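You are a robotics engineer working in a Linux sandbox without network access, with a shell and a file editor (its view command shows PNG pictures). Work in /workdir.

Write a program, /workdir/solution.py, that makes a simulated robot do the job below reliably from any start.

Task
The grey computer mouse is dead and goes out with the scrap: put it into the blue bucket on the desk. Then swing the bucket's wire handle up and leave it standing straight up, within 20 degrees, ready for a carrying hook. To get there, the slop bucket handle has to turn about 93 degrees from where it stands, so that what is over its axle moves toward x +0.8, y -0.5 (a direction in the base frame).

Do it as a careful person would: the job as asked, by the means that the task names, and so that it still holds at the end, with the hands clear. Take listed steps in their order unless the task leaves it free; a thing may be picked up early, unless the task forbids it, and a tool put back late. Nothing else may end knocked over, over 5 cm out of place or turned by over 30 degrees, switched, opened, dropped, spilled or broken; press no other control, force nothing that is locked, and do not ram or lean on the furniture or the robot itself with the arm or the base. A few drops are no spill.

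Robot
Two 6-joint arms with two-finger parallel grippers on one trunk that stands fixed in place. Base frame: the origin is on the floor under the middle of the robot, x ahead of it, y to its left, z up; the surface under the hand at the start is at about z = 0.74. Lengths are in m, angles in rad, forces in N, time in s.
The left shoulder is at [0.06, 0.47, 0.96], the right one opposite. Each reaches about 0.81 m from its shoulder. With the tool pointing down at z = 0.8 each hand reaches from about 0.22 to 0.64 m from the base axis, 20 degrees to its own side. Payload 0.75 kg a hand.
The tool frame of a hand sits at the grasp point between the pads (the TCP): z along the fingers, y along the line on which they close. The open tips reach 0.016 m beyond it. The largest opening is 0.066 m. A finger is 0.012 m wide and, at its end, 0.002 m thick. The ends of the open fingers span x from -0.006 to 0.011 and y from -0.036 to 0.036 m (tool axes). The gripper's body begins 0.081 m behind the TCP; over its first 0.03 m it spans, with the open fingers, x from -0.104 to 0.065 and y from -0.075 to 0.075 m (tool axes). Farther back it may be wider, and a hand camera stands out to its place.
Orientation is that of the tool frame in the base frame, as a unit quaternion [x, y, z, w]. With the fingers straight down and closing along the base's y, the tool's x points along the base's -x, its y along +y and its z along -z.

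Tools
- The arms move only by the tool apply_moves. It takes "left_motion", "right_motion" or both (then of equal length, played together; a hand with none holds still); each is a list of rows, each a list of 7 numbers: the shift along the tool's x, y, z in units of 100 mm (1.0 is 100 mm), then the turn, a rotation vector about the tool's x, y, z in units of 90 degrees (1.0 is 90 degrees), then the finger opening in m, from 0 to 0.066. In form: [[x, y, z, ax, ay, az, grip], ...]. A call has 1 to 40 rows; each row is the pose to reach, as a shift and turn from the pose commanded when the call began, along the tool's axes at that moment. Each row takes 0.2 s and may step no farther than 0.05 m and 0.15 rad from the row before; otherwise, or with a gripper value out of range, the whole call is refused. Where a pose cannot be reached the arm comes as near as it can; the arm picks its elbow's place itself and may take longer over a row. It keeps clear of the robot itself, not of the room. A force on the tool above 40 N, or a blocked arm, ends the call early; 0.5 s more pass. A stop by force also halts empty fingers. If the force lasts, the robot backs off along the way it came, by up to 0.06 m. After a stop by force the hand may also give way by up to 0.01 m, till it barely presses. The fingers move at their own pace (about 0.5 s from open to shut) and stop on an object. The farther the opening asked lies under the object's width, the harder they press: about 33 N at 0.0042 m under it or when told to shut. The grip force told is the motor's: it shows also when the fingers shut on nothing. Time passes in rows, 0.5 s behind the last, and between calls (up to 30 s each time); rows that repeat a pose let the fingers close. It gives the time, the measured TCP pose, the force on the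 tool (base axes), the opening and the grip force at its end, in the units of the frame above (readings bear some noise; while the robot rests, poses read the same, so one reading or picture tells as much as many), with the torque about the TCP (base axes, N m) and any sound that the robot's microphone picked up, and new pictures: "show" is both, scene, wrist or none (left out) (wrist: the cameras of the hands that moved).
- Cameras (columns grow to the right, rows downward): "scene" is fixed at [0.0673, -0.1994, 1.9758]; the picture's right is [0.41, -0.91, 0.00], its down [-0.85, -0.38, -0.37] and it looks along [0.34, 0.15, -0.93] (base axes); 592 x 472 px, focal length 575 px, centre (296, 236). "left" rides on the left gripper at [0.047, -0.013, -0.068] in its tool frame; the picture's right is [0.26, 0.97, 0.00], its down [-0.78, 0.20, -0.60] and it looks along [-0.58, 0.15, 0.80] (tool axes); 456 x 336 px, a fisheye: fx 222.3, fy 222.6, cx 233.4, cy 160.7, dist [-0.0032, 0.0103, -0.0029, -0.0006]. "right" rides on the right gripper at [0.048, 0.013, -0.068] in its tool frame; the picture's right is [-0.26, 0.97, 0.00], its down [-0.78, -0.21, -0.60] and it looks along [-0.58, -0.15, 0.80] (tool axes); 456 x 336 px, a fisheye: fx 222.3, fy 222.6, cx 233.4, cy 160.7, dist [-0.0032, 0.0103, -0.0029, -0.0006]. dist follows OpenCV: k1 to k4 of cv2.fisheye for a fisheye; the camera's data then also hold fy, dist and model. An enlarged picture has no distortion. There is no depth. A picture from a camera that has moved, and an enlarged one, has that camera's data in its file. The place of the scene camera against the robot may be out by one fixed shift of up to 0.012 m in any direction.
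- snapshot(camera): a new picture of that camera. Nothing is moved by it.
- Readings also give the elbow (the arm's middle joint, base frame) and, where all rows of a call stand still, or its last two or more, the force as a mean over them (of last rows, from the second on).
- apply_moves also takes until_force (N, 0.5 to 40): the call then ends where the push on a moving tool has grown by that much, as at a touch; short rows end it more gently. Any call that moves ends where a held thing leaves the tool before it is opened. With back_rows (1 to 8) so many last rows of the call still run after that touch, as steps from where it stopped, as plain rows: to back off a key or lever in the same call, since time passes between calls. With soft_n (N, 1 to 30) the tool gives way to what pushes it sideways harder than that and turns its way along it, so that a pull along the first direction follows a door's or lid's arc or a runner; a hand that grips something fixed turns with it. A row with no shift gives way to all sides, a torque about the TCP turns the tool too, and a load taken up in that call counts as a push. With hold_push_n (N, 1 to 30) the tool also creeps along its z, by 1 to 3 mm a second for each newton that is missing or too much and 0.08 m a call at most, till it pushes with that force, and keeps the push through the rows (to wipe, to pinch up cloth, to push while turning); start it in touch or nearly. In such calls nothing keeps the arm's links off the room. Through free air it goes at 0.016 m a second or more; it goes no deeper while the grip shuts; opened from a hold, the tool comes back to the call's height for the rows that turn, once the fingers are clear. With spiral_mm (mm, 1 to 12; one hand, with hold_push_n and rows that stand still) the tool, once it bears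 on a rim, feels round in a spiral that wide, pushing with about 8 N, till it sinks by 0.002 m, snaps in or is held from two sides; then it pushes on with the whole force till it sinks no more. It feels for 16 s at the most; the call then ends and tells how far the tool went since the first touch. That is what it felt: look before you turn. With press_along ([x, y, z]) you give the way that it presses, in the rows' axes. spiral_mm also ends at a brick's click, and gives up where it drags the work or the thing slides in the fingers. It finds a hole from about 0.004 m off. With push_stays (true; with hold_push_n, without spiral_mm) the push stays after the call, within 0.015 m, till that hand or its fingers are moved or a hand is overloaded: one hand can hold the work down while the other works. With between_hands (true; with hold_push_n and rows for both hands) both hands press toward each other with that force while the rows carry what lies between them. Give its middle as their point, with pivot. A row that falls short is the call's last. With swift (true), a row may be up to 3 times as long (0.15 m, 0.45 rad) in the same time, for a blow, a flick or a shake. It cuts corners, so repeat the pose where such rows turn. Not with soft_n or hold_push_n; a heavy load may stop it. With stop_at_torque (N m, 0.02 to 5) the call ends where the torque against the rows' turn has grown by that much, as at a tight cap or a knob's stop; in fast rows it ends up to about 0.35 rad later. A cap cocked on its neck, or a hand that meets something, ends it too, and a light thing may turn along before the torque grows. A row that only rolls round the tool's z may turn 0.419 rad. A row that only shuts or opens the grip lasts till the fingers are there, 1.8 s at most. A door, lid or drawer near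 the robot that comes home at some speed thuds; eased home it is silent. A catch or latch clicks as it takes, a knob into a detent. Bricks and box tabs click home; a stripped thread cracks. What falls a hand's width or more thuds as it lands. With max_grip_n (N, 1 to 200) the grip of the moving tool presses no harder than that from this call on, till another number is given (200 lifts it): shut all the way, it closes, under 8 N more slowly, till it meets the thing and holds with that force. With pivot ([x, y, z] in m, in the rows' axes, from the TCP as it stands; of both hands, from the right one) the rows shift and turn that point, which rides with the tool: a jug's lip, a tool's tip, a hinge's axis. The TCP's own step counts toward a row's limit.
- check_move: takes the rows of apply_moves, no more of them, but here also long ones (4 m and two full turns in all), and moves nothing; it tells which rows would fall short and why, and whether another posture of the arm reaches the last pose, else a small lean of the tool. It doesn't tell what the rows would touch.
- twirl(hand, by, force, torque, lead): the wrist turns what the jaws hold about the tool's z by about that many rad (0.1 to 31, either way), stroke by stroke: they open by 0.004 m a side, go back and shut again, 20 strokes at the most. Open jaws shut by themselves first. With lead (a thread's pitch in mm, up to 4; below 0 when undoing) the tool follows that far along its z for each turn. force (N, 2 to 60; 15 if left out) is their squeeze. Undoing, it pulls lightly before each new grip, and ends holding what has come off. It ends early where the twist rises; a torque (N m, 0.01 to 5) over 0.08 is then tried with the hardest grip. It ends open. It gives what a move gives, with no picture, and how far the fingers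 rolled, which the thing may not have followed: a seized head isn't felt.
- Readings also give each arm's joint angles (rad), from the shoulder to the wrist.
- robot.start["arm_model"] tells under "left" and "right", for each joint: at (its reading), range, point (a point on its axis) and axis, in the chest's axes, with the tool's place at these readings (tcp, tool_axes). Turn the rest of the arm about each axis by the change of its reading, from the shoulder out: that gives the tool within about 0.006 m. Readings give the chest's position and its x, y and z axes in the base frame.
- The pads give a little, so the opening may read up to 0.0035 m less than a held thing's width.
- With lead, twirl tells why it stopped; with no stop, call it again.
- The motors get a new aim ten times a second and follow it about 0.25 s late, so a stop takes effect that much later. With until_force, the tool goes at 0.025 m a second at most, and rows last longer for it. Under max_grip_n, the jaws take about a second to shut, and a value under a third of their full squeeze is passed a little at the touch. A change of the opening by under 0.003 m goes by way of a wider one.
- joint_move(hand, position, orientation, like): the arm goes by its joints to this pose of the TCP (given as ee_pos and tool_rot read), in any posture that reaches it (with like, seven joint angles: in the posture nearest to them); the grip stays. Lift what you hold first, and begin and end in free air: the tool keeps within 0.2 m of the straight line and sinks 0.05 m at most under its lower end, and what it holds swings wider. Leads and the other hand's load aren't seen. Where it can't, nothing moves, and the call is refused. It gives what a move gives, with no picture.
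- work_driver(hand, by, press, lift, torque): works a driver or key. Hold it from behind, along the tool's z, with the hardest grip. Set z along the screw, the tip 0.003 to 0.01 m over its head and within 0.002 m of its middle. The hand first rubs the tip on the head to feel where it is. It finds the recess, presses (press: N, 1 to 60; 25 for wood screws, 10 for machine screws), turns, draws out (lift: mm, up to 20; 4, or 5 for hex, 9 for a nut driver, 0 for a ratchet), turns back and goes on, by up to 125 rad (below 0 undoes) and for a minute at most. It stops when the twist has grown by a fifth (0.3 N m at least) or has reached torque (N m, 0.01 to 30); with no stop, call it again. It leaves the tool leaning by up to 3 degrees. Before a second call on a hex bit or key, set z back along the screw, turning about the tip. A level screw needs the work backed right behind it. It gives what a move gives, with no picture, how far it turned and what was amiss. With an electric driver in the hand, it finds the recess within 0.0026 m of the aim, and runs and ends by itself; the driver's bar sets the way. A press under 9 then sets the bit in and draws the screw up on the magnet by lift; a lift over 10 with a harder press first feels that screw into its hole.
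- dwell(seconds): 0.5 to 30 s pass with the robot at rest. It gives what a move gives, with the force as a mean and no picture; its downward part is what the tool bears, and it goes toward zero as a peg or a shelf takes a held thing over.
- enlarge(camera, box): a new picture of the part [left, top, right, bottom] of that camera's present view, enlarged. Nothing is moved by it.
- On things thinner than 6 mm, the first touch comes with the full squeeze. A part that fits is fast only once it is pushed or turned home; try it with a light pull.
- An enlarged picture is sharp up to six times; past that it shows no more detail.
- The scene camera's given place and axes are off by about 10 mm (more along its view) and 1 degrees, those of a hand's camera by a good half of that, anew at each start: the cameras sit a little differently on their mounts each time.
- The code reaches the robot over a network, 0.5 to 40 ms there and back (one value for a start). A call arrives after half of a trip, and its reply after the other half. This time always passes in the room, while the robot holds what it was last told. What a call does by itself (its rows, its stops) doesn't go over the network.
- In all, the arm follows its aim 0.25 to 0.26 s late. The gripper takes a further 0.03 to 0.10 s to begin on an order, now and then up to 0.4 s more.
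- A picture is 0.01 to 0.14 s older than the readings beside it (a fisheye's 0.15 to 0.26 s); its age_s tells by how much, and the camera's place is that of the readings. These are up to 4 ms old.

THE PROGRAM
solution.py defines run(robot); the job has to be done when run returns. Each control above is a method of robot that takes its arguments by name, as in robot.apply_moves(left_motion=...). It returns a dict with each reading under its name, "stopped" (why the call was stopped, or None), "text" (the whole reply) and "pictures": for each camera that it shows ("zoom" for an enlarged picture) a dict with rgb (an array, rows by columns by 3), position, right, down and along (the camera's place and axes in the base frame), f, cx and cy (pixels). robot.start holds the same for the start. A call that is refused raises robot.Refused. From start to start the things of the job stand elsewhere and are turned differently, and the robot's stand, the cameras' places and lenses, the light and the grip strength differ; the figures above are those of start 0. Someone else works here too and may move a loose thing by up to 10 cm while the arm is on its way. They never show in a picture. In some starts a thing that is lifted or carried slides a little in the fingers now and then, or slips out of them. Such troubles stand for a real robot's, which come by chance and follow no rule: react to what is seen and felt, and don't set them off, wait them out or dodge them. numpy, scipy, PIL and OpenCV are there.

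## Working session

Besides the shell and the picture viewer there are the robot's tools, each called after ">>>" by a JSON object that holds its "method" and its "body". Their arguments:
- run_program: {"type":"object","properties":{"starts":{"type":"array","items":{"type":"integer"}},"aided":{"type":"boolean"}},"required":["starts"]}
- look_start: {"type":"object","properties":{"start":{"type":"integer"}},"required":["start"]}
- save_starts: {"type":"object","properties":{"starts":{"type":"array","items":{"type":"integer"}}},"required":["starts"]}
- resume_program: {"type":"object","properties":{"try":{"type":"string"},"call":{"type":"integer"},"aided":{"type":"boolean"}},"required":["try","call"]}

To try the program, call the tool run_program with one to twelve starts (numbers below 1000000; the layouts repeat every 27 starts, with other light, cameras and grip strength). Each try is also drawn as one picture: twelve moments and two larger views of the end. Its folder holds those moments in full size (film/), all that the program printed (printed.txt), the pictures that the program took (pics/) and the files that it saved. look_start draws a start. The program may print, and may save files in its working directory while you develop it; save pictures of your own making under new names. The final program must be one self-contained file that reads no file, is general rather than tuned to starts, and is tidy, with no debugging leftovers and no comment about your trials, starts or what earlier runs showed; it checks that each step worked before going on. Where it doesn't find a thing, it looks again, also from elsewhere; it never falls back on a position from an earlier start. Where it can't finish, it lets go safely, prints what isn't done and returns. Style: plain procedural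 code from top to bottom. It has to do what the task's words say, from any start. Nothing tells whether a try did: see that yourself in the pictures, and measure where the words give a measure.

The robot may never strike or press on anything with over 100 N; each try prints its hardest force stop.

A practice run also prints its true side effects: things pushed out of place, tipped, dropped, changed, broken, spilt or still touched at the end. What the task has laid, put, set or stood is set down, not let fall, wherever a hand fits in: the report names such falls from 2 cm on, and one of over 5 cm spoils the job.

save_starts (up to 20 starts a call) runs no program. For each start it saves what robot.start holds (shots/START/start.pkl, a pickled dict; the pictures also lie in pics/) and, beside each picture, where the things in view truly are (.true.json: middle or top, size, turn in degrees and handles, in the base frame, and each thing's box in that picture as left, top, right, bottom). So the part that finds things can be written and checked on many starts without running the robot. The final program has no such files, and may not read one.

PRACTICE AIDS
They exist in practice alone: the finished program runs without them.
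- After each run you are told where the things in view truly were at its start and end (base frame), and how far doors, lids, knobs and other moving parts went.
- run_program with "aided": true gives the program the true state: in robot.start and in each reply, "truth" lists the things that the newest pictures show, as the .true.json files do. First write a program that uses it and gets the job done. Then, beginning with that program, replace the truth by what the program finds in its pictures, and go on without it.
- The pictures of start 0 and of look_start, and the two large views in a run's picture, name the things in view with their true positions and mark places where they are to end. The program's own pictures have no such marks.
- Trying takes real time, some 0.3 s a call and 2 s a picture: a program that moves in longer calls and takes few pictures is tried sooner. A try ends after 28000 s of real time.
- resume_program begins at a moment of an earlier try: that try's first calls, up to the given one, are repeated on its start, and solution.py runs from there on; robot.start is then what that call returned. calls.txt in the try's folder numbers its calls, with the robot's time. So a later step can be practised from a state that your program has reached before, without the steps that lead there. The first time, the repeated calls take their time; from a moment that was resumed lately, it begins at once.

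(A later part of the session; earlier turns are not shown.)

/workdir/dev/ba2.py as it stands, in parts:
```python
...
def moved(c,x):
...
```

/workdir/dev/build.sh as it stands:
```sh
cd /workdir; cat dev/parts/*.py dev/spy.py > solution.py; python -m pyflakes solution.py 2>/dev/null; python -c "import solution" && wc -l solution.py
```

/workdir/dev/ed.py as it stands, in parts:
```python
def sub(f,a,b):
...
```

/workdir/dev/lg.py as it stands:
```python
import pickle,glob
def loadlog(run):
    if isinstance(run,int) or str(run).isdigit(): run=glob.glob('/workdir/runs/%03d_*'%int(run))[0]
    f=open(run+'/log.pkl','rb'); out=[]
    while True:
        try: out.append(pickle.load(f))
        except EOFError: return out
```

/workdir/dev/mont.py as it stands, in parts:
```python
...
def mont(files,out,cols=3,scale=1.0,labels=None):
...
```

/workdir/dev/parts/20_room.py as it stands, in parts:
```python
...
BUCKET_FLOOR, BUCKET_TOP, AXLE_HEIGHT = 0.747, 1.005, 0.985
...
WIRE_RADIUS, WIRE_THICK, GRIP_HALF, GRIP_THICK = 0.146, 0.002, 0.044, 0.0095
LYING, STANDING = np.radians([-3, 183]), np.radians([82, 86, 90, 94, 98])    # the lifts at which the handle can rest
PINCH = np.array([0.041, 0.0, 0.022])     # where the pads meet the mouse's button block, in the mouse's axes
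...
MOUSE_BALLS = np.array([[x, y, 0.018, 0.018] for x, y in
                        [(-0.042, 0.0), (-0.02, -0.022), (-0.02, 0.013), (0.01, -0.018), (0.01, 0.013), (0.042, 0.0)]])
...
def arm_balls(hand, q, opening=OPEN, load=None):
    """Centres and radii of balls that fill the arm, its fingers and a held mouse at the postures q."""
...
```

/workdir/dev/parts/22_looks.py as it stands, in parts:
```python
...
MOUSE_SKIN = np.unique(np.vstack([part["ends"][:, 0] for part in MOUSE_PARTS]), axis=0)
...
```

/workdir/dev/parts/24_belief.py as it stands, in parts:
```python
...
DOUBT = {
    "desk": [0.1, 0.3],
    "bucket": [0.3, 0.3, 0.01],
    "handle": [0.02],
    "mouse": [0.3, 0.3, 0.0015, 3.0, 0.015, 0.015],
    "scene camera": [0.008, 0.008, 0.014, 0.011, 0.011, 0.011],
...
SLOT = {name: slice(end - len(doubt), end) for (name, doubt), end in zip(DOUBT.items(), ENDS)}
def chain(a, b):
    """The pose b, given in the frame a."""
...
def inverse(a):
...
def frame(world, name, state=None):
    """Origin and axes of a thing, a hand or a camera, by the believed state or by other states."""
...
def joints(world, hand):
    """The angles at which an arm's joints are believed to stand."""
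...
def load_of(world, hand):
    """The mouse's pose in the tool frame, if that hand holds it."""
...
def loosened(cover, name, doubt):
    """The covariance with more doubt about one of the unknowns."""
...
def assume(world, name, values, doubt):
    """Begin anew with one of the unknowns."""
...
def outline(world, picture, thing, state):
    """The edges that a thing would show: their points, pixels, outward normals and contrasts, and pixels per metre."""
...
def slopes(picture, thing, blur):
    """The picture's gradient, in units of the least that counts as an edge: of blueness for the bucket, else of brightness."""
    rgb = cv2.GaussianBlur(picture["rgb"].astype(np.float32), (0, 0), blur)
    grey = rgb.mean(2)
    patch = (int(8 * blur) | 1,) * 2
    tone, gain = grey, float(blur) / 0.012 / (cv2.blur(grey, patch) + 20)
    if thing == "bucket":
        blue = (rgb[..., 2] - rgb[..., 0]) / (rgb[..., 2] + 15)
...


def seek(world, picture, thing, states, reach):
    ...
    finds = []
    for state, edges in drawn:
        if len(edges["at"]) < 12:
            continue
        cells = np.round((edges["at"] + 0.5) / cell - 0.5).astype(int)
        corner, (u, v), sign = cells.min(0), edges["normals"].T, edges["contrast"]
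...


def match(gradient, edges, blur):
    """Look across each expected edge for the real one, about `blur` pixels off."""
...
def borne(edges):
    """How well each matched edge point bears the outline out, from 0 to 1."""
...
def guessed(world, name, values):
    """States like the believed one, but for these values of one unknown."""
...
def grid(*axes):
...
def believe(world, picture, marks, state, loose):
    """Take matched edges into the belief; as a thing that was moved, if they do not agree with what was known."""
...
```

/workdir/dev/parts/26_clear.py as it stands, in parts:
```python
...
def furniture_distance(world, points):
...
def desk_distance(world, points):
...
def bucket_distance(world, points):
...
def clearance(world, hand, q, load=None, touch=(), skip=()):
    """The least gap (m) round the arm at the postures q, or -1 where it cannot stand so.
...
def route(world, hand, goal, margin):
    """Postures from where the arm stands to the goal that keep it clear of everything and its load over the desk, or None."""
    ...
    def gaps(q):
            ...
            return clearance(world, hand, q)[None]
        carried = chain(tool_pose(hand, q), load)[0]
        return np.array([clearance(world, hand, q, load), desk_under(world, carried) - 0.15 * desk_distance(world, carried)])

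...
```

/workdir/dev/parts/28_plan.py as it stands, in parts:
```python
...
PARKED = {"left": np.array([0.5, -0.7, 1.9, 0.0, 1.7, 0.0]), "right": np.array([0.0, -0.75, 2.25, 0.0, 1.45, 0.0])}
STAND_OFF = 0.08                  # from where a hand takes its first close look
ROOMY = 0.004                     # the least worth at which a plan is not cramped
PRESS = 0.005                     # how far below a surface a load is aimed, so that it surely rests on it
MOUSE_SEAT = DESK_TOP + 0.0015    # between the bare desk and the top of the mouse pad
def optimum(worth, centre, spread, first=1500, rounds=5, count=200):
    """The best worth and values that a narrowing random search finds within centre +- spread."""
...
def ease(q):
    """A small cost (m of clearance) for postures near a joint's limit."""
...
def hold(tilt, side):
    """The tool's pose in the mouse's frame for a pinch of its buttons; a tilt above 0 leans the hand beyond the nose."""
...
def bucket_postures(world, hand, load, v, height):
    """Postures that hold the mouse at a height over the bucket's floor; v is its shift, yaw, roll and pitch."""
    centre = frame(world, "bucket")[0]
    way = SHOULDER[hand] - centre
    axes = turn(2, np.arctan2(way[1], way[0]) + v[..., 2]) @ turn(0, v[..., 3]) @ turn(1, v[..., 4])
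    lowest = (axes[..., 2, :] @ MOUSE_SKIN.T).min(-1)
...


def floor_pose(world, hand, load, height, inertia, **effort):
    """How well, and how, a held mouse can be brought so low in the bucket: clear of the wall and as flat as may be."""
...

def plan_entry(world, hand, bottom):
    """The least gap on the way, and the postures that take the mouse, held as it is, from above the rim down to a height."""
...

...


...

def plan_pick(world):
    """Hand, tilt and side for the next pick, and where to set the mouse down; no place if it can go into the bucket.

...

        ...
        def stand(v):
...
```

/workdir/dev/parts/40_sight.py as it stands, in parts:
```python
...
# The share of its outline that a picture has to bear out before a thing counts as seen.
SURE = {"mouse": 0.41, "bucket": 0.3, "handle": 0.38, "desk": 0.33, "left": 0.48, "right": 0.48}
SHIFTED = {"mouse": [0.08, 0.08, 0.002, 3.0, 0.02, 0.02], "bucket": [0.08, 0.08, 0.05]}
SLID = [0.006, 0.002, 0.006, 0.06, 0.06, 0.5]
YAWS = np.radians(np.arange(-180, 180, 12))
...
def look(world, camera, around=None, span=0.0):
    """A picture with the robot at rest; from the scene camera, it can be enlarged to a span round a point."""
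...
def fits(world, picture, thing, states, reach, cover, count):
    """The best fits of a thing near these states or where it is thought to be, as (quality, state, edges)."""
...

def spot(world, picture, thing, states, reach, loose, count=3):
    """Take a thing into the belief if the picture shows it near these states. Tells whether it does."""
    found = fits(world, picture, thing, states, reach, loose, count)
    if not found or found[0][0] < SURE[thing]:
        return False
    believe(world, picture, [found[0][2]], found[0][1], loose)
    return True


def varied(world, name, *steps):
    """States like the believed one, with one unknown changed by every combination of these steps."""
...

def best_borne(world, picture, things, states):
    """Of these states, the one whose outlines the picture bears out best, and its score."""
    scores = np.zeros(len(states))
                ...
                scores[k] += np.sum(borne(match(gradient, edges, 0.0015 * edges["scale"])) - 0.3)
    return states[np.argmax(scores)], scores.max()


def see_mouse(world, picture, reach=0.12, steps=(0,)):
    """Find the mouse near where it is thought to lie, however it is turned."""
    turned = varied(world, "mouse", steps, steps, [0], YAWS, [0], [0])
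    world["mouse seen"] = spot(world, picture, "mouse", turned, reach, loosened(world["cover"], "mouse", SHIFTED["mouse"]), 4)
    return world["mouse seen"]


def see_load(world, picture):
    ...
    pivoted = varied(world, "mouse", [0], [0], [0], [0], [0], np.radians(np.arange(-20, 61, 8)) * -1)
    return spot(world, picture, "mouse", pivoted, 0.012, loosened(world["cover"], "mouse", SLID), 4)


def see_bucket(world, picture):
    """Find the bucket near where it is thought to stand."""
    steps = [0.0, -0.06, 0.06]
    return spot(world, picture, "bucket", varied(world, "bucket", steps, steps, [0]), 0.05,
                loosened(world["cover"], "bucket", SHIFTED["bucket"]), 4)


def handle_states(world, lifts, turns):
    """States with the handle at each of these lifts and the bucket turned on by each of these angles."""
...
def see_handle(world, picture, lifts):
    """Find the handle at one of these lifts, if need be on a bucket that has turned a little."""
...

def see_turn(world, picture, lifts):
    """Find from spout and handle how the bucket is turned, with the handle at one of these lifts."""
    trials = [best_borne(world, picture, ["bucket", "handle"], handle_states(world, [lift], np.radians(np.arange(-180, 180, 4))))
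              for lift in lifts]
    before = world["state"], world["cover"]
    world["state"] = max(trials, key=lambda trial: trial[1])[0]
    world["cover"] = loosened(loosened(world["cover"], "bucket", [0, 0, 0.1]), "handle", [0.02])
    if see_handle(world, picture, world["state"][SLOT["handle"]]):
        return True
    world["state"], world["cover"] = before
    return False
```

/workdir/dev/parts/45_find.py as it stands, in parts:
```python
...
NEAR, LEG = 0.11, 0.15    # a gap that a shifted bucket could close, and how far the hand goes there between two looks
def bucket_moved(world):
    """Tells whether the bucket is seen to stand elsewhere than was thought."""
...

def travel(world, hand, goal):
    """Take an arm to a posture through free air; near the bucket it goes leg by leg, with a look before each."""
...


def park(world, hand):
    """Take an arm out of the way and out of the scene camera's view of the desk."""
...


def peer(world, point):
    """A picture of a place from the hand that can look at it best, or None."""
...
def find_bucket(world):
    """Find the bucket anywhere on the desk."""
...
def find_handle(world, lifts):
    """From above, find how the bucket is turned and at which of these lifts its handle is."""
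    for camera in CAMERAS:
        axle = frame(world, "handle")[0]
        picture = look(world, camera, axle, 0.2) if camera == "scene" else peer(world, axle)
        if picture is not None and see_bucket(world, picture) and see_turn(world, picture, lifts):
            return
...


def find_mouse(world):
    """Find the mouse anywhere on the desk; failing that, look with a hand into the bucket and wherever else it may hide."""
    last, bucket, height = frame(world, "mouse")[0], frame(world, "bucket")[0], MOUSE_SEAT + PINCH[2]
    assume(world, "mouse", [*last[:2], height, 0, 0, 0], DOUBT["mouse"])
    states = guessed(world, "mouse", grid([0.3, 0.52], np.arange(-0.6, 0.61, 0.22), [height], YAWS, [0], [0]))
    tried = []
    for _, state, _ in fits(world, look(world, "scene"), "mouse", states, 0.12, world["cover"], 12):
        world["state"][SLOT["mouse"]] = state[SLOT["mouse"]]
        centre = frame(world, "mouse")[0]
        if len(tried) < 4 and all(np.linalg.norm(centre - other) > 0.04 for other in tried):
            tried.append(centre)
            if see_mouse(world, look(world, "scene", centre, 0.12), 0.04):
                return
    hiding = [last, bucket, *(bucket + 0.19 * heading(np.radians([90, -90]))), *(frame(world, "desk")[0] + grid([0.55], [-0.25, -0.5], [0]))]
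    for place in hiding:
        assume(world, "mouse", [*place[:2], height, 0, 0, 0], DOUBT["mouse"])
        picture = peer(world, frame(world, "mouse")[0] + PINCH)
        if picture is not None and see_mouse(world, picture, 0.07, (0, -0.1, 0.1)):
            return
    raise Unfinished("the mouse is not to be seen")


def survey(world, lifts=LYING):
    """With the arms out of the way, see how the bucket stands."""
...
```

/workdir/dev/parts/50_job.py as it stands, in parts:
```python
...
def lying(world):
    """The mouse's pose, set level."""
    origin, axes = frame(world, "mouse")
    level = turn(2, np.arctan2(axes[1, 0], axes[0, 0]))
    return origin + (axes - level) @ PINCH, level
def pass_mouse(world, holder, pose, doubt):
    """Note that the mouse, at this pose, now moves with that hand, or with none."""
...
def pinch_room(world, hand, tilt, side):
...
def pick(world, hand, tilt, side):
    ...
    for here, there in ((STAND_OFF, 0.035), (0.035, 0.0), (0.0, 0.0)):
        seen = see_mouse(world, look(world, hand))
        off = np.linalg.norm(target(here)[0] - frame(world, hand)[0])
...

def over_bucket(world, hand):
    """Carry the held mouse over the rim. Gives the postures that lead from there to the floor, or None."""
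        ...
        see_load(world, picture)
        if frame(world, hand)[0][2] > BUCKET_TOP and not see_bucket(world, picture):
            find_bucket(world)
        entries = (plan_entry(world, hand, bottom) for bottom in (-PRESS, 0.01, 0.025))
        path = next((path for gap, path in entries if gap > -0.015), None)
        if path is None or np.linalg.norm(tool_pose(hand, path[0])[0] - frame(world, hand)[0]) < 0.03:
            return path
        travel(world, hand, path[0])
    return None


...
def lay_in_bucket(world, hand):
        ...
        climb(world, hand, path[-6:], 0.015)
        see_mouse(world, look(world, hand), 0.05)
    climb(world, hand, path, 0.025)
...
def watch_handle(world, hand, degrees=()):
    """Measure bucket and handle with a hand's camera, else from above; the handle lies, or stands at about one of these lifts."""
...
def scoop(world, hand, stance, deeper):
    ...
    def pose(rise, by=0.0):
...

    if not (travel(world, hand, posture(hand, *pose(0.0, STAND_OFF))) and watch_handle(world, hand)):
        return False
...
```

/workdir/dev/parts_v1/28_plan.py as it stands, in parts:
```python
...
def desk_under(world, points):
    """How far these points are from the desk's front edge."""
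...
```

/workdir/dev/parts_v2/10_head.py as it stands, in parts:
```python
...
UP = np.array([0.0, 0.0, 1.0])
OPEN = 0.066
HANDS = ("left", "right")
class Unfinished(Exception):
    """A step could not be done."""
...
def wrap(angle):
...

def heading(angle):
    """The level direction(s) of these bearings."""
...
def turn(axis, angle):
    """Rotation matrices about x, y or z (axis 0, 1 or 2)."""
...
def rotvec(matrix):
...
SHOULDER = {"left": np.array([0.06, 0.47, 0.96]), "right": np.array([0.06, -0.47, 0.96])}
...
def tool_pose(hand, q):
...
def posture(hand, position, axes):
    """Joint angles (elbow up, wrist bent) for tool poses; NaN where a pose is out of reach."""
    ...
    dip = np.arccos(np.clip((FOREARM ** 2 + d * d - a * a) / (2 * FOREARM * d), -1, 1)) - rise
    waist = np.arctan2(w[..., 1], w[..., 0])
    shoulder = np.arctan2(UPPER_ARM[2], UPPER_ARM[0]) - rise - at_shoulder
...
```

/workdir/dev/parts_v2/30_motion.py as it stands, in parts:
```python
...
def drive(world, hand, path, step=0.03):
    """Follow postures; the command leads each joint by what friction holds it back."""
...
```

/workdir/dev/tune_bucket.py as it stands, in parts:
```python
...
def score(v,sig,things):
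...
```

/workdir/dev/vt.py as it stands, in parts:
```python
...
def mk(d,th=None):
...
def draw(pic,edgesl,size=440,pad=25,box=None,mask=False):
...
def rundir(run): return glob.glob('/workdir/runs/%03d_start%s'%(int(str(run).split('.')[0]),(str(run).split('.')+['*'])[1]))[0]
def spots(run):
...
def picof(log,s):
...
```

View /workdir/dev/m1.png

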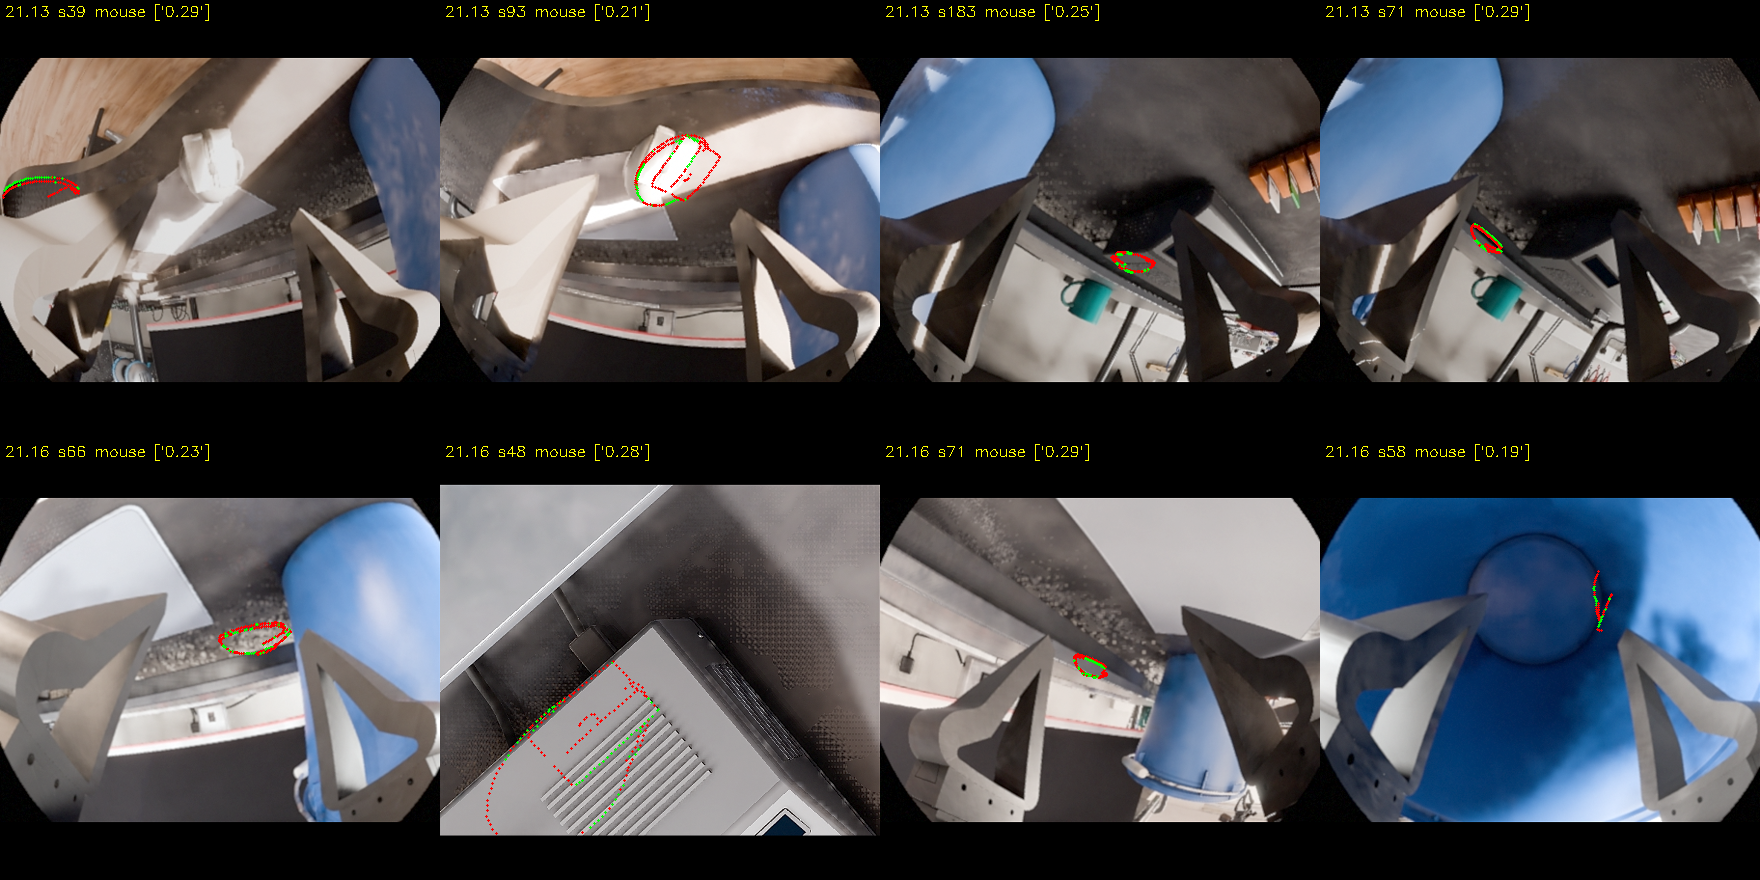

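```bash
cd /workdir && python - <<'E'
exec(open('dev/vt.py').read())
S=spots('21.4'); L=loadlog(rundir('21.4')); s=S[71]; w=s['world']; pic=picof(L,s)
eye=frame(w,'left camera'); print('eye',eye[0],'bucket',w['state'][SLOT['bucket']],S[70]['world']['state'][SLOT['bucket']], [f[0] for f in S[70]['found']])
e=outline(w,pic,'handle',w['state']); print(len(e['at']),e['whole'])
E
grep -vE '^      dq' runs/021_start4/trace.txt | grep -A22 plan_lift | cut -c1-200
python - <<'E'
exec(open('dev/vt.py').read())
for d in sorted(glob.glob('runs/01[689]_*')+glob.glob('runs/021_*')):
    run='%d.%s'%(int(d[5:8]),d.split('start')[1]); L=loadlog(d); S=spots(run)
    s=[s for s in S.values() if s['thing']=='handle'][0]; w=s['world']; pic=picof(L,s)
    w['state'][SLOT['bucket']][2]=np.radians(s['truth']['slop bucket']['yaw']-90)
    turns=np.radians(np.arange(-180,180,4)); out=[]
    sts=handle_states(w,[LYING[0]],turns)
    for th in('bucket','handle'):
        g=slopes(pic,th,1.0); sc=[]
        for st in sts:
            e=outline(w,pic,th,st); sc.append(np.sum(borne(match(g,e,.0015*e['scale']))-.3) if len(e['at']) else 0)
        out.append(np.array(sc))
    out.append(out[0]+out[1]); near=np.abs(turns)<.4
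    print(run,*['| best %4d margin %5.1f'%(np.degrees(turns[np.argmax(o)]),o[near].max()-o[~near].max()) for o in out])
E
```

```text
eye [0.2554 0.2279 1.0226] bucket [0.3963 0.1972 3.0974] [0.4579 0.1896 3.0983] [np.float64(0.578781451758712), np.float64(0.5720818149582038), np.float64(0.5720818149582038), np.float64(0.3352478131385029)]
0 122
   plan_lift 0.026 left [ 3 33 10 -1] 3.6s
#175 248.1 swing_handle>scoop>travel  l 14 [0.328 0.413 1.083] F [2 0 7] w 0.0661 
   s66 scene bucket ok [0.63, 0.63, 0.63, 0.63, 'n117/117'] [0.461 0.189 3.111] err [-0.001  0.     0.004] 0.2s
#178 251.9 swing_handle>scoop>travel  l 10 [0.306 0.253 1.057] F [1 2 5] w 0.0661 
   s67 scene bucket ok [0.63, 0.63, 0.63, 0.63, 'n117/117'] [0.461 0.189 3.111] err [-0.001  0.     0.004] 0.2s
#181 255.2 swing_handle>scoop>travel  l 7 [0.256 0.17  1.034] F [ 1 -3  7] w 0.0661 
   s68 left bucket ok [0.74, 0.67, 0.67, 0.67, 'n118/186'] [0.457 0.189 3.111] err [-0.005  0.     0.004] 0.2s
   s69 left handle ok [0.6, 0.59, 'n82/124'] [-0.044] err [0.009] 0.1s
#184 259.1 swing_handle>scoop>glide  l 10 [0.317 0.186 0.992] F [ 0 -2  6] w 0.0661 
   s70 left bucket ok [0.58, 0.57, 0.57, 0.34, 'n73/147'] [0.396 0.197 3.097] err [-0.066  0.008 -0.009] 0.2s
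   s71 left handle ?? MISS [] [-0.046] err [0.006] 0.0s
   s72 left handle ?? MISS [] [-0.046] err [0.006] 0.0s
   s73 scene bucket ok [0.75, 0.75, 0.75, 0.75, 'n110/117'] [0.458 0.19  3.1  ] err [-0.004  0.001 -0.006] 0.2s
   s74 scene handle ok [0.68, 0.68, 0.57, 'n65/124'] [-0.049] err [0.003] 0.1s
#189 263.3 swing_handle>scoop>glide  l 4 [0.318 0.186 0.994] F [-4 14 -2] w 0.0661 
#190 266.0 swing_handle>scoop>glide  l 11 [0.322 0.184 1.053] F [ -1   1 -10] w 0.0661 
   s75 left bucket ok [0.75, 0.75, 0.75, 0.6, 'n114/179'] [0.458 0.19  3.103] err [-0.004  0.002 -0.004] 0.2s
   s76 left handle ok [0.49, 0.49, 0.48, 0.25, 'n53/120'] [0.293] err [0.01] 0.1s
#193 270.0 swing_handle>sweep>glide  l 10 [0.375 0.183 1.105] F [-8 12 -6] w 0.0661 
   s77 left bucket ok [0.8, 0.79, 0.79, 0.78, 'n67/119'] [0.465 0.189 3.101] err [ 0.001  0.001 -0.006] 0.2s
   s78 left handle ok [0.54, 0.52, 0.25, 0.25, 'n38/86'] [0.759] err [-0.012] 0.2s
#196 274.0 swing_handle>sweep>glide  l 10 [0.446 0.178 1.14 ] F [-11  13 -10] w 0.0661 
   s79 left bucket ok [0.49, 0.49, 0.49, 0.49, 'n41/117'] [0.464 0.19  3.104] err [ 0.     0.002 -0.003] 0.2sTraceback (most recent call last):
  File "<stdin>", line 4, in <module>
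IndexError: list index out of range
```

```bash
cd /workdir && cat > dev/t8.py <<'E'
exec(open('dev/vt.py').read())
for d in sorted(sum((glob.glob('runs/%03d_*'%int(a)) for a in sys.argv[1:]),[])):
    run='%d.%s'%(int(d[5:8]),d.split('start')[1]); L=loadlog(d); S=spots(run)
    for s in [s for s in S.values() if s['thing']=='handle'][:1]:
        w=s['world']; pic=picof(L,s)
        w['state'][SLOT['bucket']][2]=np.radians(s['truth']['slop bucket']['yaw']-90)
        turns=np.radians(np.arange(-180,180,4)); out=[]
        sts=handle_states(w,[LYING[0]],turns)
        for th in('bucket','handle'):
            g=slopes(pic,th,1.0); sc=[]
            for st in sts:
                e=outline(w,pic,th,st); sc.append(np.sum(borne(match(g,e,.0015*e['scale']))-.3) if len(e['at']) else 0)
            out.append(np.array(sc))
        out.append(out[0]+out[1]); near=np.abs(turns)<.4
        print(run,*['| best %4d margin %5.1f'%(np.degrees(turns[np.argmax(o)]),o[near].max()-o[~near].max()) for o in out],'q %.2f'%s['found'][0][0])
E
python dev/t8.py 18 19 20 21;  python - <<'E'
exec(open('dev/vt.py').read())
S=spots('21.4'); L=loadlog(rundir('21.4')); ims=[]
for k,j in ((68,0),(70,0),(70,3),(75,0)):
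    s=S[k]; pic=picof(L,s); ims.append(draw(pic,[s['found'][j][2]],box=(228,168,228)))
mont(ims,'dev/m1.png',4,1,['a','b','c','d'])
E
```

```text
18.14 | best    4 margin  12.3 | best    0 margin  16.8 | best    0 margin  31.3 q 0.74
18.25 | best    0 margin   8.8 | best    0 margin  25.2 | best    0 margin  38.1 q 0.78
18.26 | best    0 margin   8.7 | best   72 margin  -0.0 | best    0 margin  12.1 q 0.57
18.7 | best    0 margin   2.6 | best    0 margin   7.1 | best    0 margin  15.0 q 0.52
18.8 | best   -4 margin   2.6 | best    0 margin   7.6 | best   -4 margin  11.3 q 0.66
19.14 | best    4 margin  12.3 | best    0 margin  17.0 | best    0 margin  31.7 q 0.74
19.21 | best   -4 margin   9.5 | best    0 margin  26.4 | best    0 margin  38.2 q 0.72
19.26 | best    0 margin  11.0 | best -152 margin  -1.4 | best    0 margin  11.9 q 0.58
19.7 | best    0 margin   2.8 | best    0 margin   6.9 | best    0 margin  15.7 q 0.52
20.15 | best    0 margin   6.7 | best    0 margin  23.3 | best    0 margin  34.6 q 0.63
21.10 | best    4 margin   1.5 | best    0 margin  13.0 | best    4 margin  17.1 q 0.51
21.11 | best    0 margin   9.9 | best    0 margin  38.7 | best    0 margin  54.1 q 0.79
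21.13 | best    0 margin   0.9 | best    0 margin  13.6 | best    0 margin  25.9 q 0.66
21.16 | best    4 margin  10.6 | best    0 margin  16.7 | best    0 margin  29.0 q 0.70
21.17 | best    0 margin   4.4 | best    0 margin  21.3 | best    0 margin  32.6 q 0.68
21.4 | best    0 margin   5.7 | best    0 margin  16.1 | best    0 margin  29.1 q 0.66
21.5 | best    0 margin  11.9 | best    0 margin  17.2 | best    0 margin  32.5 q 0.71
21.9 | best    0 margin   4.7 | best    0 margin   4.3 | best    0 margin  22.0 q 0.26
```

View /workdir/dev/m1.png

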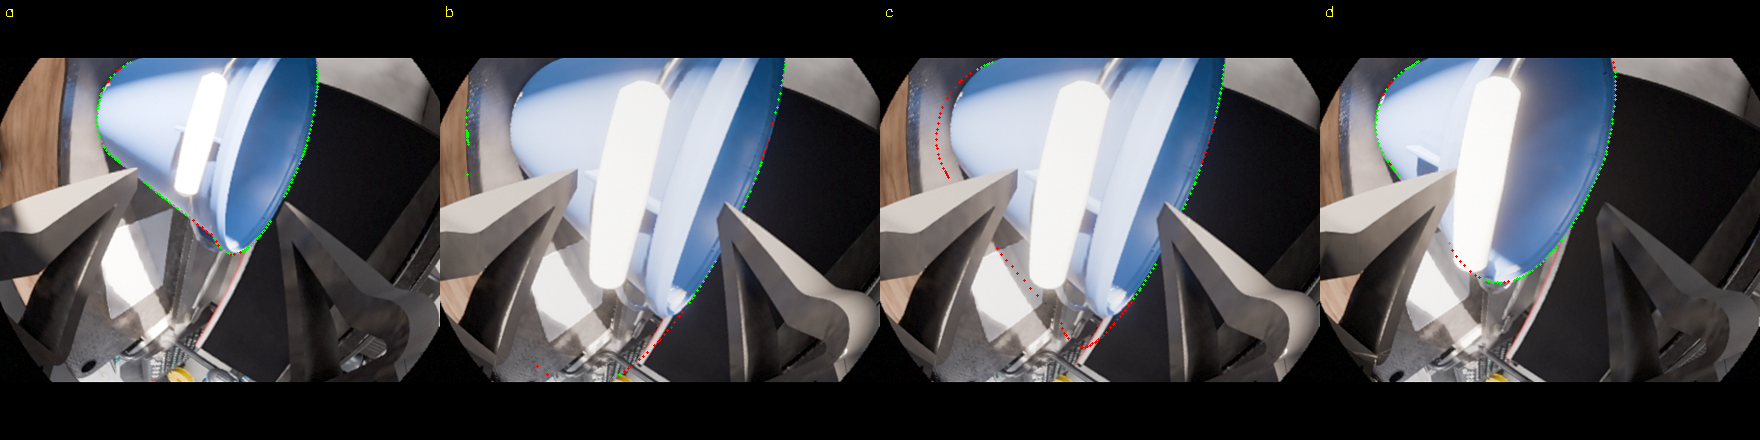

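```bash
cd /workdir && cp -r dev/parts dev/parts_v3 && python - <<'E'
exec(open('dev/ed.py').read())
# highlights
sub('24','''    tone, gain = grey, float(blur) / 0.012 / (cv2.blur(grey, patch) + 20)
''','''    light = cv2.blur(grey, patch)
    tone, gain = grey, float(blur) / 0.012 / np.minimum(light + 20, 235 - 0.6 * light)    # highlights lose contrast
''')
sub('24','''        if len(edges["at"]) < 12:
            return 0.0, state, edges
''','''        if len(edges["at"]) < 12 or edges["scale"] < 0.6 * find[2]["scale"]:
            return 0.0, state, edges
''')
sub('40','''SURE = {"mouse": 0.41,''','''SURE = {"mouse": 0.39,''')
sub('40','''def spot(world, picture, thing, states, reach, loose, count=3):
    """Take a thing into the belief if the picture shows it near these states. Tells whether it does."""
    found = fits(world, picture, thing, states, reach, loose, count)
    if not found or found[0][0] < SURE[thing]:
        return False
    believe(world, picture, [found[0][2]], found[0][1], loose)
    return True
''','''def spot(world, picture, thing, states, reach, loose, count=3, credit=0.0):
    """Take a thing into the belief if the picture shows it near these states. Tells whether it does.

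    A fit that lies where the thing was expected may be poorer by `credit`."""
    expected = frame(world, thing)
    for quality, state, edges in fits(world, picture, thing, states, reach, loose, count):
        shift, turned = chain(inverse(expected), frame(world, thing, state))
        if quality + credit * (np.linalg.norm(shift) < 0.03 and np.linalg.norm(rotvec(turned)) < 0.2) > SURE[thing]:
            believe(world, picture, [edges], state, loose)
            return True
    return False
''')
sub('40','''def see_mouse(world, picture, reach=0.12, steps=(0,)):
    """Find the mouse near where it is thought to lie, however it is turned."""
    turned = varied(world, "mouse", steps, steps, [0], YAWS, [0], [0])
    world["mouse seen"] = spot(world, picture, "mouse", turned, reach, loosened(world["cover"], "mouse", SHIFTED["mouse"]), 4)
    return world["mouse seen"]
''','''def see_mouse(world, picture, credit=0.1):
    """Find the mouse near where it is thought to lie, however it is turned."""
    loose = loosened(world["cover"], "mouse", SHIFTED["mouse"])
    spreads = [[0.0]] if picture["camera"] == "scene" else [[0.0], [0.0, -0.045, 0.045, -0.09, 0.09]]
    world["mouse seen"] = any(spot(world, picture, "mouse", varied(world, "mouse", steps, steps, [0], YAWS, [0], [0]),
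                                   0.05, loose, 4 * len(steps), credit) for steps in spreads)
    return world["mouse seen"]
''')
sub('40','''loosened(world["cover"], "mouse", SLID), 4)''','''loosened(world["cover"], "mouse", SLID), 4, 0.1)''')
sub('40','''def best_borne(world, picture, things, states):
    """Of these states, the one whose outlines the picture bears out best, and its score."""''','''def support(world, picture, things, states):
    """How well the picture bears out the outlines of these things, for each of these states."""''')
sub('40','''    return states[np.argmax(scores)], scores.max()
''','''    return scores
''')
f='dev/parts/40_sight.py'; s=open(f).read(); a=s.index('def see_turn')
s=s[:a]+'''def see_turn(world, picture, lifts):
    """Find from spout and handle how the bucket is turned, with the handle at one of these lifts. Tells whether that is sure."""
    states = handle_states(world, lifts, np.radians(np.arange(-180, 180, 4)))
    scores = support(world, picture, ["bucket", "handle"], states)
    world["state"] = states[np.argmax(scores)]
    world["cover"] = loosened(loosened(world["cover"], "bucket", [0, 0, 0.1]), "handle", [0.02])
    rivals = np.abs(wrap(states - world["state"])).max(1) > 0.4
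    return see_handle(world, picture, world["state"][SLOT["handle"]]) or scores.max() > scores[rivals].max() + 7


'''
open(f,'w').write(s)
sub('45','''        axle = frame(world, "handle")[0]
        picture = look(world, camera, axle, 0.2) if camera == "scene" else peer(world, axle)
''','''        axle, axes = frame(world, "handle")
        picture = look(world, camera, axle, 0.2) if camera == "scene" else peer(world, axle + 1.1 * WIRE_RADIUS * axes[:, 0])
''')
sub('45','''    """From above, find how the bucket is turned and at which of these lifts its handle is."""''','''    """Find how the bucket is turned and at which of these lifts its handle is."""''')
f='dev/parts/45_find.py'; s=open(f).read(); a=s.index('def find_mouse'); b=s.index('def survey')
s=s[:a]+'''def find_mouse(world):
    """Find the mouse anywhere on the desk; failing that, look with a hand into the bucket and wherever else it may hide."""
    last, bucket, height = frame(world, "mouse")[0], frame(world, "bucket")[0], MOUSE_SEAT + PINCH[2]
    assume(world, "mouse", [*last[:2], height, 0, 0, 0], DOUBT["mouse"])
    states = guessed(world, "mouse", grid([0.3, 0.52], np.arange(-0.6, 0.61, 0.22), [height], YAWS, [0], [0]))
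    likely = []
    for _, state, _ in fits(world, look(world, "scene"), "mouse", states, 0.12, world["cover"], 12):
        world["state"][SLOT["mouse"]] = state[SLOT["mouse"]]
        centre = frame(world, "mouse")[0]
        if len(likely) < 4 and desk_under(world, centre) > -0.02 and all(np.linalg.norm(centre - other) > 0.04 for other in likely):
            likely.append(centre)
            if see_mouse(world, look(world, "scene", centre, 0.12), 0.0):
                return
    beside, at_riser = bucket + 0.19 * heading(np.radians([-90, 90])), frame(world, "desk")[0] + grid([0.55], [-0.25, -0.5], [0])
    for place in [*likely[:1], last, bucket, *beside, *at_riser]:
        assume(world, "mouse", [*place[:2], height, 0, 0, 0], DOUBT["mouse"])
        picture = peer(world, frame(world, "mouse")[0] + PINCH) if desk_under(world, place) > -0.05 else None
        if picture is not None and see_mouse(world, picture, 0.0):
            return
    raise Unfinished("the mouse is not to be seen")


'''+s[b:]
a=s.index('def travel'); b=s.index('def park')
s=s[:a]+'''def follow(world, hand, path):
    """Take an arm through these postures; near the bucket it goes leg by leg, with a look before each."""
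    load = load_of(world, hand)
    while len(path):
        points, radii = arm_balls(hand, np.vstack([joints(world, hand), path]), OPEN, load)
        near = (bucket_distance(world, points[1:]) - radii).min(1) < NEAR
        far = np.linalg.norm(points[1:, -1] - points[0, -1], axis=1) > LEG
        count = max(np.argmax(np.r_[(near & far)[:-3], False, False, False, True]), 1)
        if not drive(world, hand, path[:count], 0.02 if load else 0.03):
            return False
        path = path[count:]
        if len(path) and bucket_moved(world):
            return False
    return True


def travel(world, hand, goal):
    """Take an arm to a posture through free air."""
    if clearance(world, hand, goal[None], load_of(world, hand))[0] < 0:
        return False
    routes = (route(world, hand, goal, margin) for margin in (0.04, 0.025, 0.012))
    path = next((path for path in routes if path is not None), None)
    return path is not None and follow(world, hand, path)


'''+s[b:]
open(f,'w').write(s)
# hoist
f='dev/parts/28_plan.py'; s=open(f).read(); a=s.index('def plan_entry'); b=s.index('def plan_pick')
s=s[:a]+'''def ascent(world, hand, v, bottom, inland):
    """The least gap on the way, and the postures that take the held mouse from its pose v at a height to above the rim.

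    `inland` tells how much it matters to keep it level and far from the desk's edge."""
    load = load_of(world, hand)
    path = [bucket_postures(world, hand, load, v, bottom)]
    for height in np.linspace(bottom, BUCKET_TOP - BUCKET_FLOOR + 0.04, 16)[1:]:
        def worth(trials):
            q = bucket_postures(world, hand, load, trials, height)
            gap = clearance(world, hand, np.array([q, (q + path[-1]) / 2]), load, touch=["desk"]).min(0)
            safe = np.minimum(desk_under(world, tool_pose(hand, q)[0]), 0.14) - 0.2 * np.sum(trials[:, 3:] ** 2, -1)
            return np.minimum(gap, 0.035 - 0.03 * inland) + inland * safe + 0.3 * ease(q) - 0.03 * np.sum((q - path[-1]) ** 2, -1)

        v = optimum(worth, v, np.array([0.015, 0.015, 0.1, 0.08, 0.15]), first=100, rounds=2, count=60)[1]
        path.append(bucket_postures(world, hand, load, v, height))
    return clearance(world, hand, np.array(path), load, touch=["desk"]).min(), np.array(path)


def plan_hoist(world, hand):
    """The ascent of the held mouse from where it is."""
    (origin, axes), centre = frame(world, "mouse"), frame(world, "bucket")[0]
    angles = Rotation.from_matrix(axes).as_euler("ZXY") - [bearing(SHOULDER[hand] - centre), 0, 0]
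    return ascent(world, hand, np.r_[(origin - centre)[:2], angles], origin[2] + (MOUSE_SKIN @ axes[2]).min() - BUCKET_FLOOR, 0.35)


def plan_entry(world, hand, bottom):
    """The least gap on the way, and the postures that take the mouse, held as it is, from above the rim down to a height."""
    v = floor_pose(world, hand, load_of(world, hand), bottom, 0.001, first=6000, rounds=7)[1]
    gap, path = ascent(world, hand, v, bottom, 0.0)
    return gap, path[::-1]


def place_worth(world, pose):
    """How safely the mouse lies at these poses: off the desk's edge, the bucket and the furniture."""
    balls = pose[0][:, None] + MOUSE_BALLS[:, :3] @ np.swapaxes(pose[1], 1, 2)
    gaps = [0.35 * desk_under(world, balls), bucket_distance(world, balls) - 0.02, furniture_distance(world, balls) - 0.02]
    return np.minimum(np.min(gaps, (0, 2)), 0.035)


'''+s[b:]
open(f,'w').write(s)
sub('28','''    way = SHOULDER[hand] - centre
    axes = turn(2, np.arctan2(way[1], way[0]) + v[..., 2])''','''    axes = turn(2, bearing(SHOULDER[hand] - centre) + v[..., 2])''')
sub('10','''def heading(angle):''','''def bearing(direction):
    return np.arctan2(direction[..., 1], direction[..., 0])


def heading(angle):''')
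sub('10','waist = np.arctan2(w[..., 1], w[..., 0])','waist = bearing(w)')
sub('50','turn(2, np.arctan2(axes[1, 0], axes[0, 0]))','turn(2, bearing(axes[:, 0]))')
sub('26','''        carried = chain(tool_pose(hand, q), load)[0]
        return np.array([clearance(world, hand, q, load), desk_under(world, carried) - 0.15 * desk_distance(world, carried)])''','''        carried = np.array([tool_pose(hand, q)[0], chain(tool_pose(hand, q), load)[0]])
        return np.array([clearance(world, hand, q, load), *(desk_under(world, carried) - 0.15 * desk_distance(world, carried))])''')
sub('50','''        if frame(world, hand)[0][2] > BUCKET_TOP and not see_bucket(world, picture):
            find_bucket(world)
''','''        high = frame(world, hand)[0][2] > BUCKET_TOP
        if high and not see_bucket(world, picture):
            find_bucket(world)
''')
sub('50','''            return path
        travel(world, hand, path[0])
''','''            return path
        if high or hoist(world, hand):
            travel(world, hand, path[0])
''')
sub('50','''def over_bucket(world, hand):''','''def hoist(world, hand):
    """Raise the held mouse, well inside the desk's edge, as far as there is room. Tells whether that went without trouble."""
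    gap, path = plan_hoist(world, hand)
    return gap < ROOMY or (follow(world, hand, path[1:]) and not bucket_moved(world))


def over_bucket(world, hand):''')
sub('50','see_mouse(world, look(world, hand), 0.05)','see_mouse(world, look(world, hand))')
sub('50','''        see_bucket(world, picture)
        if see_handle''','''        see_bucket(world, picture, close=camera == hand)
        if see_handle''')
sub('50','''    if not (travel(world, hand, posture(hand, *pose(0.0, STAND_OFF))) and watch_handle(world, hand)):''','''    if not travel(world, hand, posture(hand, *pose(0.0, STAND_OFF))) or bucket_moved(world) or not watch_handle(world, hand):''')
sub('40','''def see_bucket(world, picture):
    """Find the bucket near where it is thought to stand."""
    steps = [0.0, -0.06, 0.06]
''','''def see_bucket(world, picture, close=False):
    """Find the bucket near where it is thought to stand. From close by, too little of it shows to tell that it was moved."""
    if close:
        return spot(world, picture, "bucket", [world["state"]], 0.025, loosened(world["cover"], "bucket", [0.006, 0.006, 0]))
    steps = [0.0, -0.06, 0.06]
''')
E
cat > dev/t9.py <<'E'
# offline: transfer place and hoist on each layout
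exec(open('dev/vt.py').read())
np.set_printoptions(precision=0)
for s in eval(sys.argv[1]):
    d,th=load(s); w=mk(d,th)
    for h in HANDS: w[h]['read']=PARKED[h]
    hand,tilt,side,place=plan_pick(w); r1=pinch_room(w,hand,tilt,side)
    if place: pass_mouse(w,None,place,DOUBT['mouse']); hand,tilt,side,p2=plan_pick(w)
    r2=pinch_room(w,hand,tilt,side); m=lying(w); p,a=chain(m,hold(tilt,side)); w[hand]['read']=posture(hand,p,a); pass_mouse(w,hand,m,DOUBT['mouse'])
    w[hand]['read']=posture(hand,p+.02*UP,a); gap,path=plan_hoist(w,hand); g2,e=plan_entry(w,hand,-PRESS)
    w[hand]['read']=path[-1]; rt=next(((mg,r) for mg in (.04,.025,.012) for r in [route(w,hand,e[0],mg)] if r is not None),None)
    print(s,'room %.3f %.3f tilt %d yaw %d y %.2f'%(r1,r2,np.degrees(tilt),np.degrees(bearing(m[1][:,0])),m[0][1]),p2 is None,'gap %.3f entry %.3f'%(gap,g2),1000*desk_under(w,tool_pose(hand,path[::3])[0]),rt and (rt[0],len(rt[1]),int(1000*desk_under(w,tool_pose(hand,rt[1])[0]).min())),flush=True)
E
export OMP_NUM_THREADS=1 OPENBLAS_NUM_THREADS=1; (python dev/t9.py "range(14)" > /tmp/a.txt 2>&1 &  python dev/t9.py "range(14,27)" > /tmp/b.txt 2>&1; wait); cat /tmp/a.txt /tmp/b.txt
```

```text
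0 room 0.034 0.026 tilt 40 yaw 152 y -0.13 True gap 0.024 entry 0.020 [ 69. 106. 140. 139. 141. 142.] (0.04, 11, 110)
1 room 0.017 0.026 tilt 39 yaw 128 y -0.16 True gap 0.024 entry 0.020 [ 87. 126. 140. 141. 144. 148.] (0.04, 14, 142)
2 room 0.021 0.027 tilt 40 yaw 113 y -0.19 True gap 0.040 entry 0.020 [ 99. 142. 141. 140. 140. 140.] (0.04, 16, 124)
3 room 0.023 0.033 tilt 37 yaw 133 y -0.12 True gap 0.035 entry 0.020 [102. 144. 143. 141. 141. 142.] (0.04, 19, 133)
4 room 0.016 0.033 tilt 35 yaw 127 y -0.12 True gap 0.026 entry 0.020 [ 94. 141. 145. 146. 140. 147.] (0.04, 17, 145)
5 room 0.034 0.026 tilt 34 yaw 139 y -0.16 True gap 0.025 entry 0.020 [ 71. 140. 140. 141. 141. 141.] (0.04, 13, 77)
6 room 0.012 0.026 tilt 40 yaw 136 y -0.16 True gap 0.024 entry 0.020 [ 80. 138. 142. 143. 140. 144.] (0.04, 10, 132)
7 room 0.022 0.032 tilt 40 yaw 140 y -0.12 True gap 0.024 entry 0.020 [ 77. 119. 140. 142. 141. 142.] (0.04, 20, 97)
8 room 0.014 0.034 tilt 14 yaw 118 y -0.08 True gap 0.079 entry 0.020 [103. 140. 140. 142. 142. 144.] (0.04, 25, 136)
9 room 0.034 0.030 tilt 40 yaw 144 y -0.13 True gap 0.025 entry 0.020 [ 81. 141. 149. 141. 142. 142.] (0.04, 17, 103)
10 room 0.029 0.034 tilt 12 yaw 113 y -0.05 True gap 0.027 entry 0.020 [102. 141. 141. 144. 142. 142.] (0.04, 21, 144)
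11 room 0.018 0.026 tilt 40 yaw 136 y -0.16 True gap 0.025 entry 0.020 [ 61. 104. 134. 141. 139. 140.] (0.04, 10, 143)
12 room 0.034 0.034 tilt -28 yaw -28 y 0.04 True gap 0.038 entry 0.020 [121. 145. 144. 156. 168. 181.] (0.04, 28, 100)
13 room 0.025 0.029 tilt 40 yaw 142 y -0.13 True gap 0.024 entry 0.020 [ 79. 122. 138. 140. 140. 141.] (0.04, 12, 111)
14 room 0.034 0.034 tilt 10 yaw 116 y -0.06 True gap 0.051 entry 0.020 [103. 140. 140. 141. 141. 145.] (0.04, 29, 136)
15 room 0.034 0.032 tilt 40 yaw 151 y -0.10 True gap 0.025 entry 0.020 [ 87. 140. 139. 142. 143. 148.] (0.04, 17, 105)
16 room 0.034 0.030 tilt 40 yaw 146 y -0.12 True gap 0.024 entry 0.020 [ 80. 122. 142. 141. 140. 142.] (0.04, 11, 137)
17 room 0.022 0.023 tilt 41 yaw 135 y -0.16 True gap 0.024 entry 0.020 [ 92. 128. 141. 141. 142. 140.] (0.04, 11, 143)
18 room 0.014 0.024 tilt 40 yaw 146 y -0.15 True gap 0.024 entry 0.020 [ 68. 112. 135. 139. 143. 141.] (0.04, 9, 132)
19 room 0.034 0.029 tilt 39 yaw 132 y -0.17 True gap 0.032 entry 0.020 [ 77. 141. 141. 141. 142. 143.] (0.04, 19, 97)
20 room 0.034 0.033 tilt 40 yaw 144 y -0.11 True gap 0.026 entry 0.020 [ 87. 141. 142. 141. 141. 141.] (0.04, 11, 122)
21 room 0.014 0.024 tilt 40 yaw 141 y -0.16 True gap 0.024 entry 0.020 [ 76. 129. 141. 141. 149. 141.] (0.04, 12, 88)
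22 room 0.034 0.021 tilt 39 yaw 137 y -0.18 True gap 0.023 entry 0.020 [ 58.  99. 131. 136. 140. 139.] (0.04, 12, 104)
23 room 0.034 0.029 tilt 40 yaw 148 y -0.12 True gap 0.024 entry 0.020 [ 77. 117. 140. 140. 145. 140.] (0.04, 8, 146)
24 room 0.012 0.034 tilt 16 yaw 120 y -0.10 True gap 0.060 entry 0.021 [106. 143. 144. 141. 142. 141.] (0.04, 24, 129)
25 room 0.034 0.017 tilt 41 yaw 131 y -0.21 True gap 0.024 entry 0.017 [ 44.  88. 112. 110. 104. 118.] (0.04, 11, 100)
26 room 0.013 0.034 tilt 16 yaw 90 y -0.08 True gap 0.071 entry 0.020 [104. 143. 143. 140. 140. 140.] (0.04, 30, 132)
```

```bash
cd /workdir && bash dev/build.sh
```

```text
1702 solution.py
```

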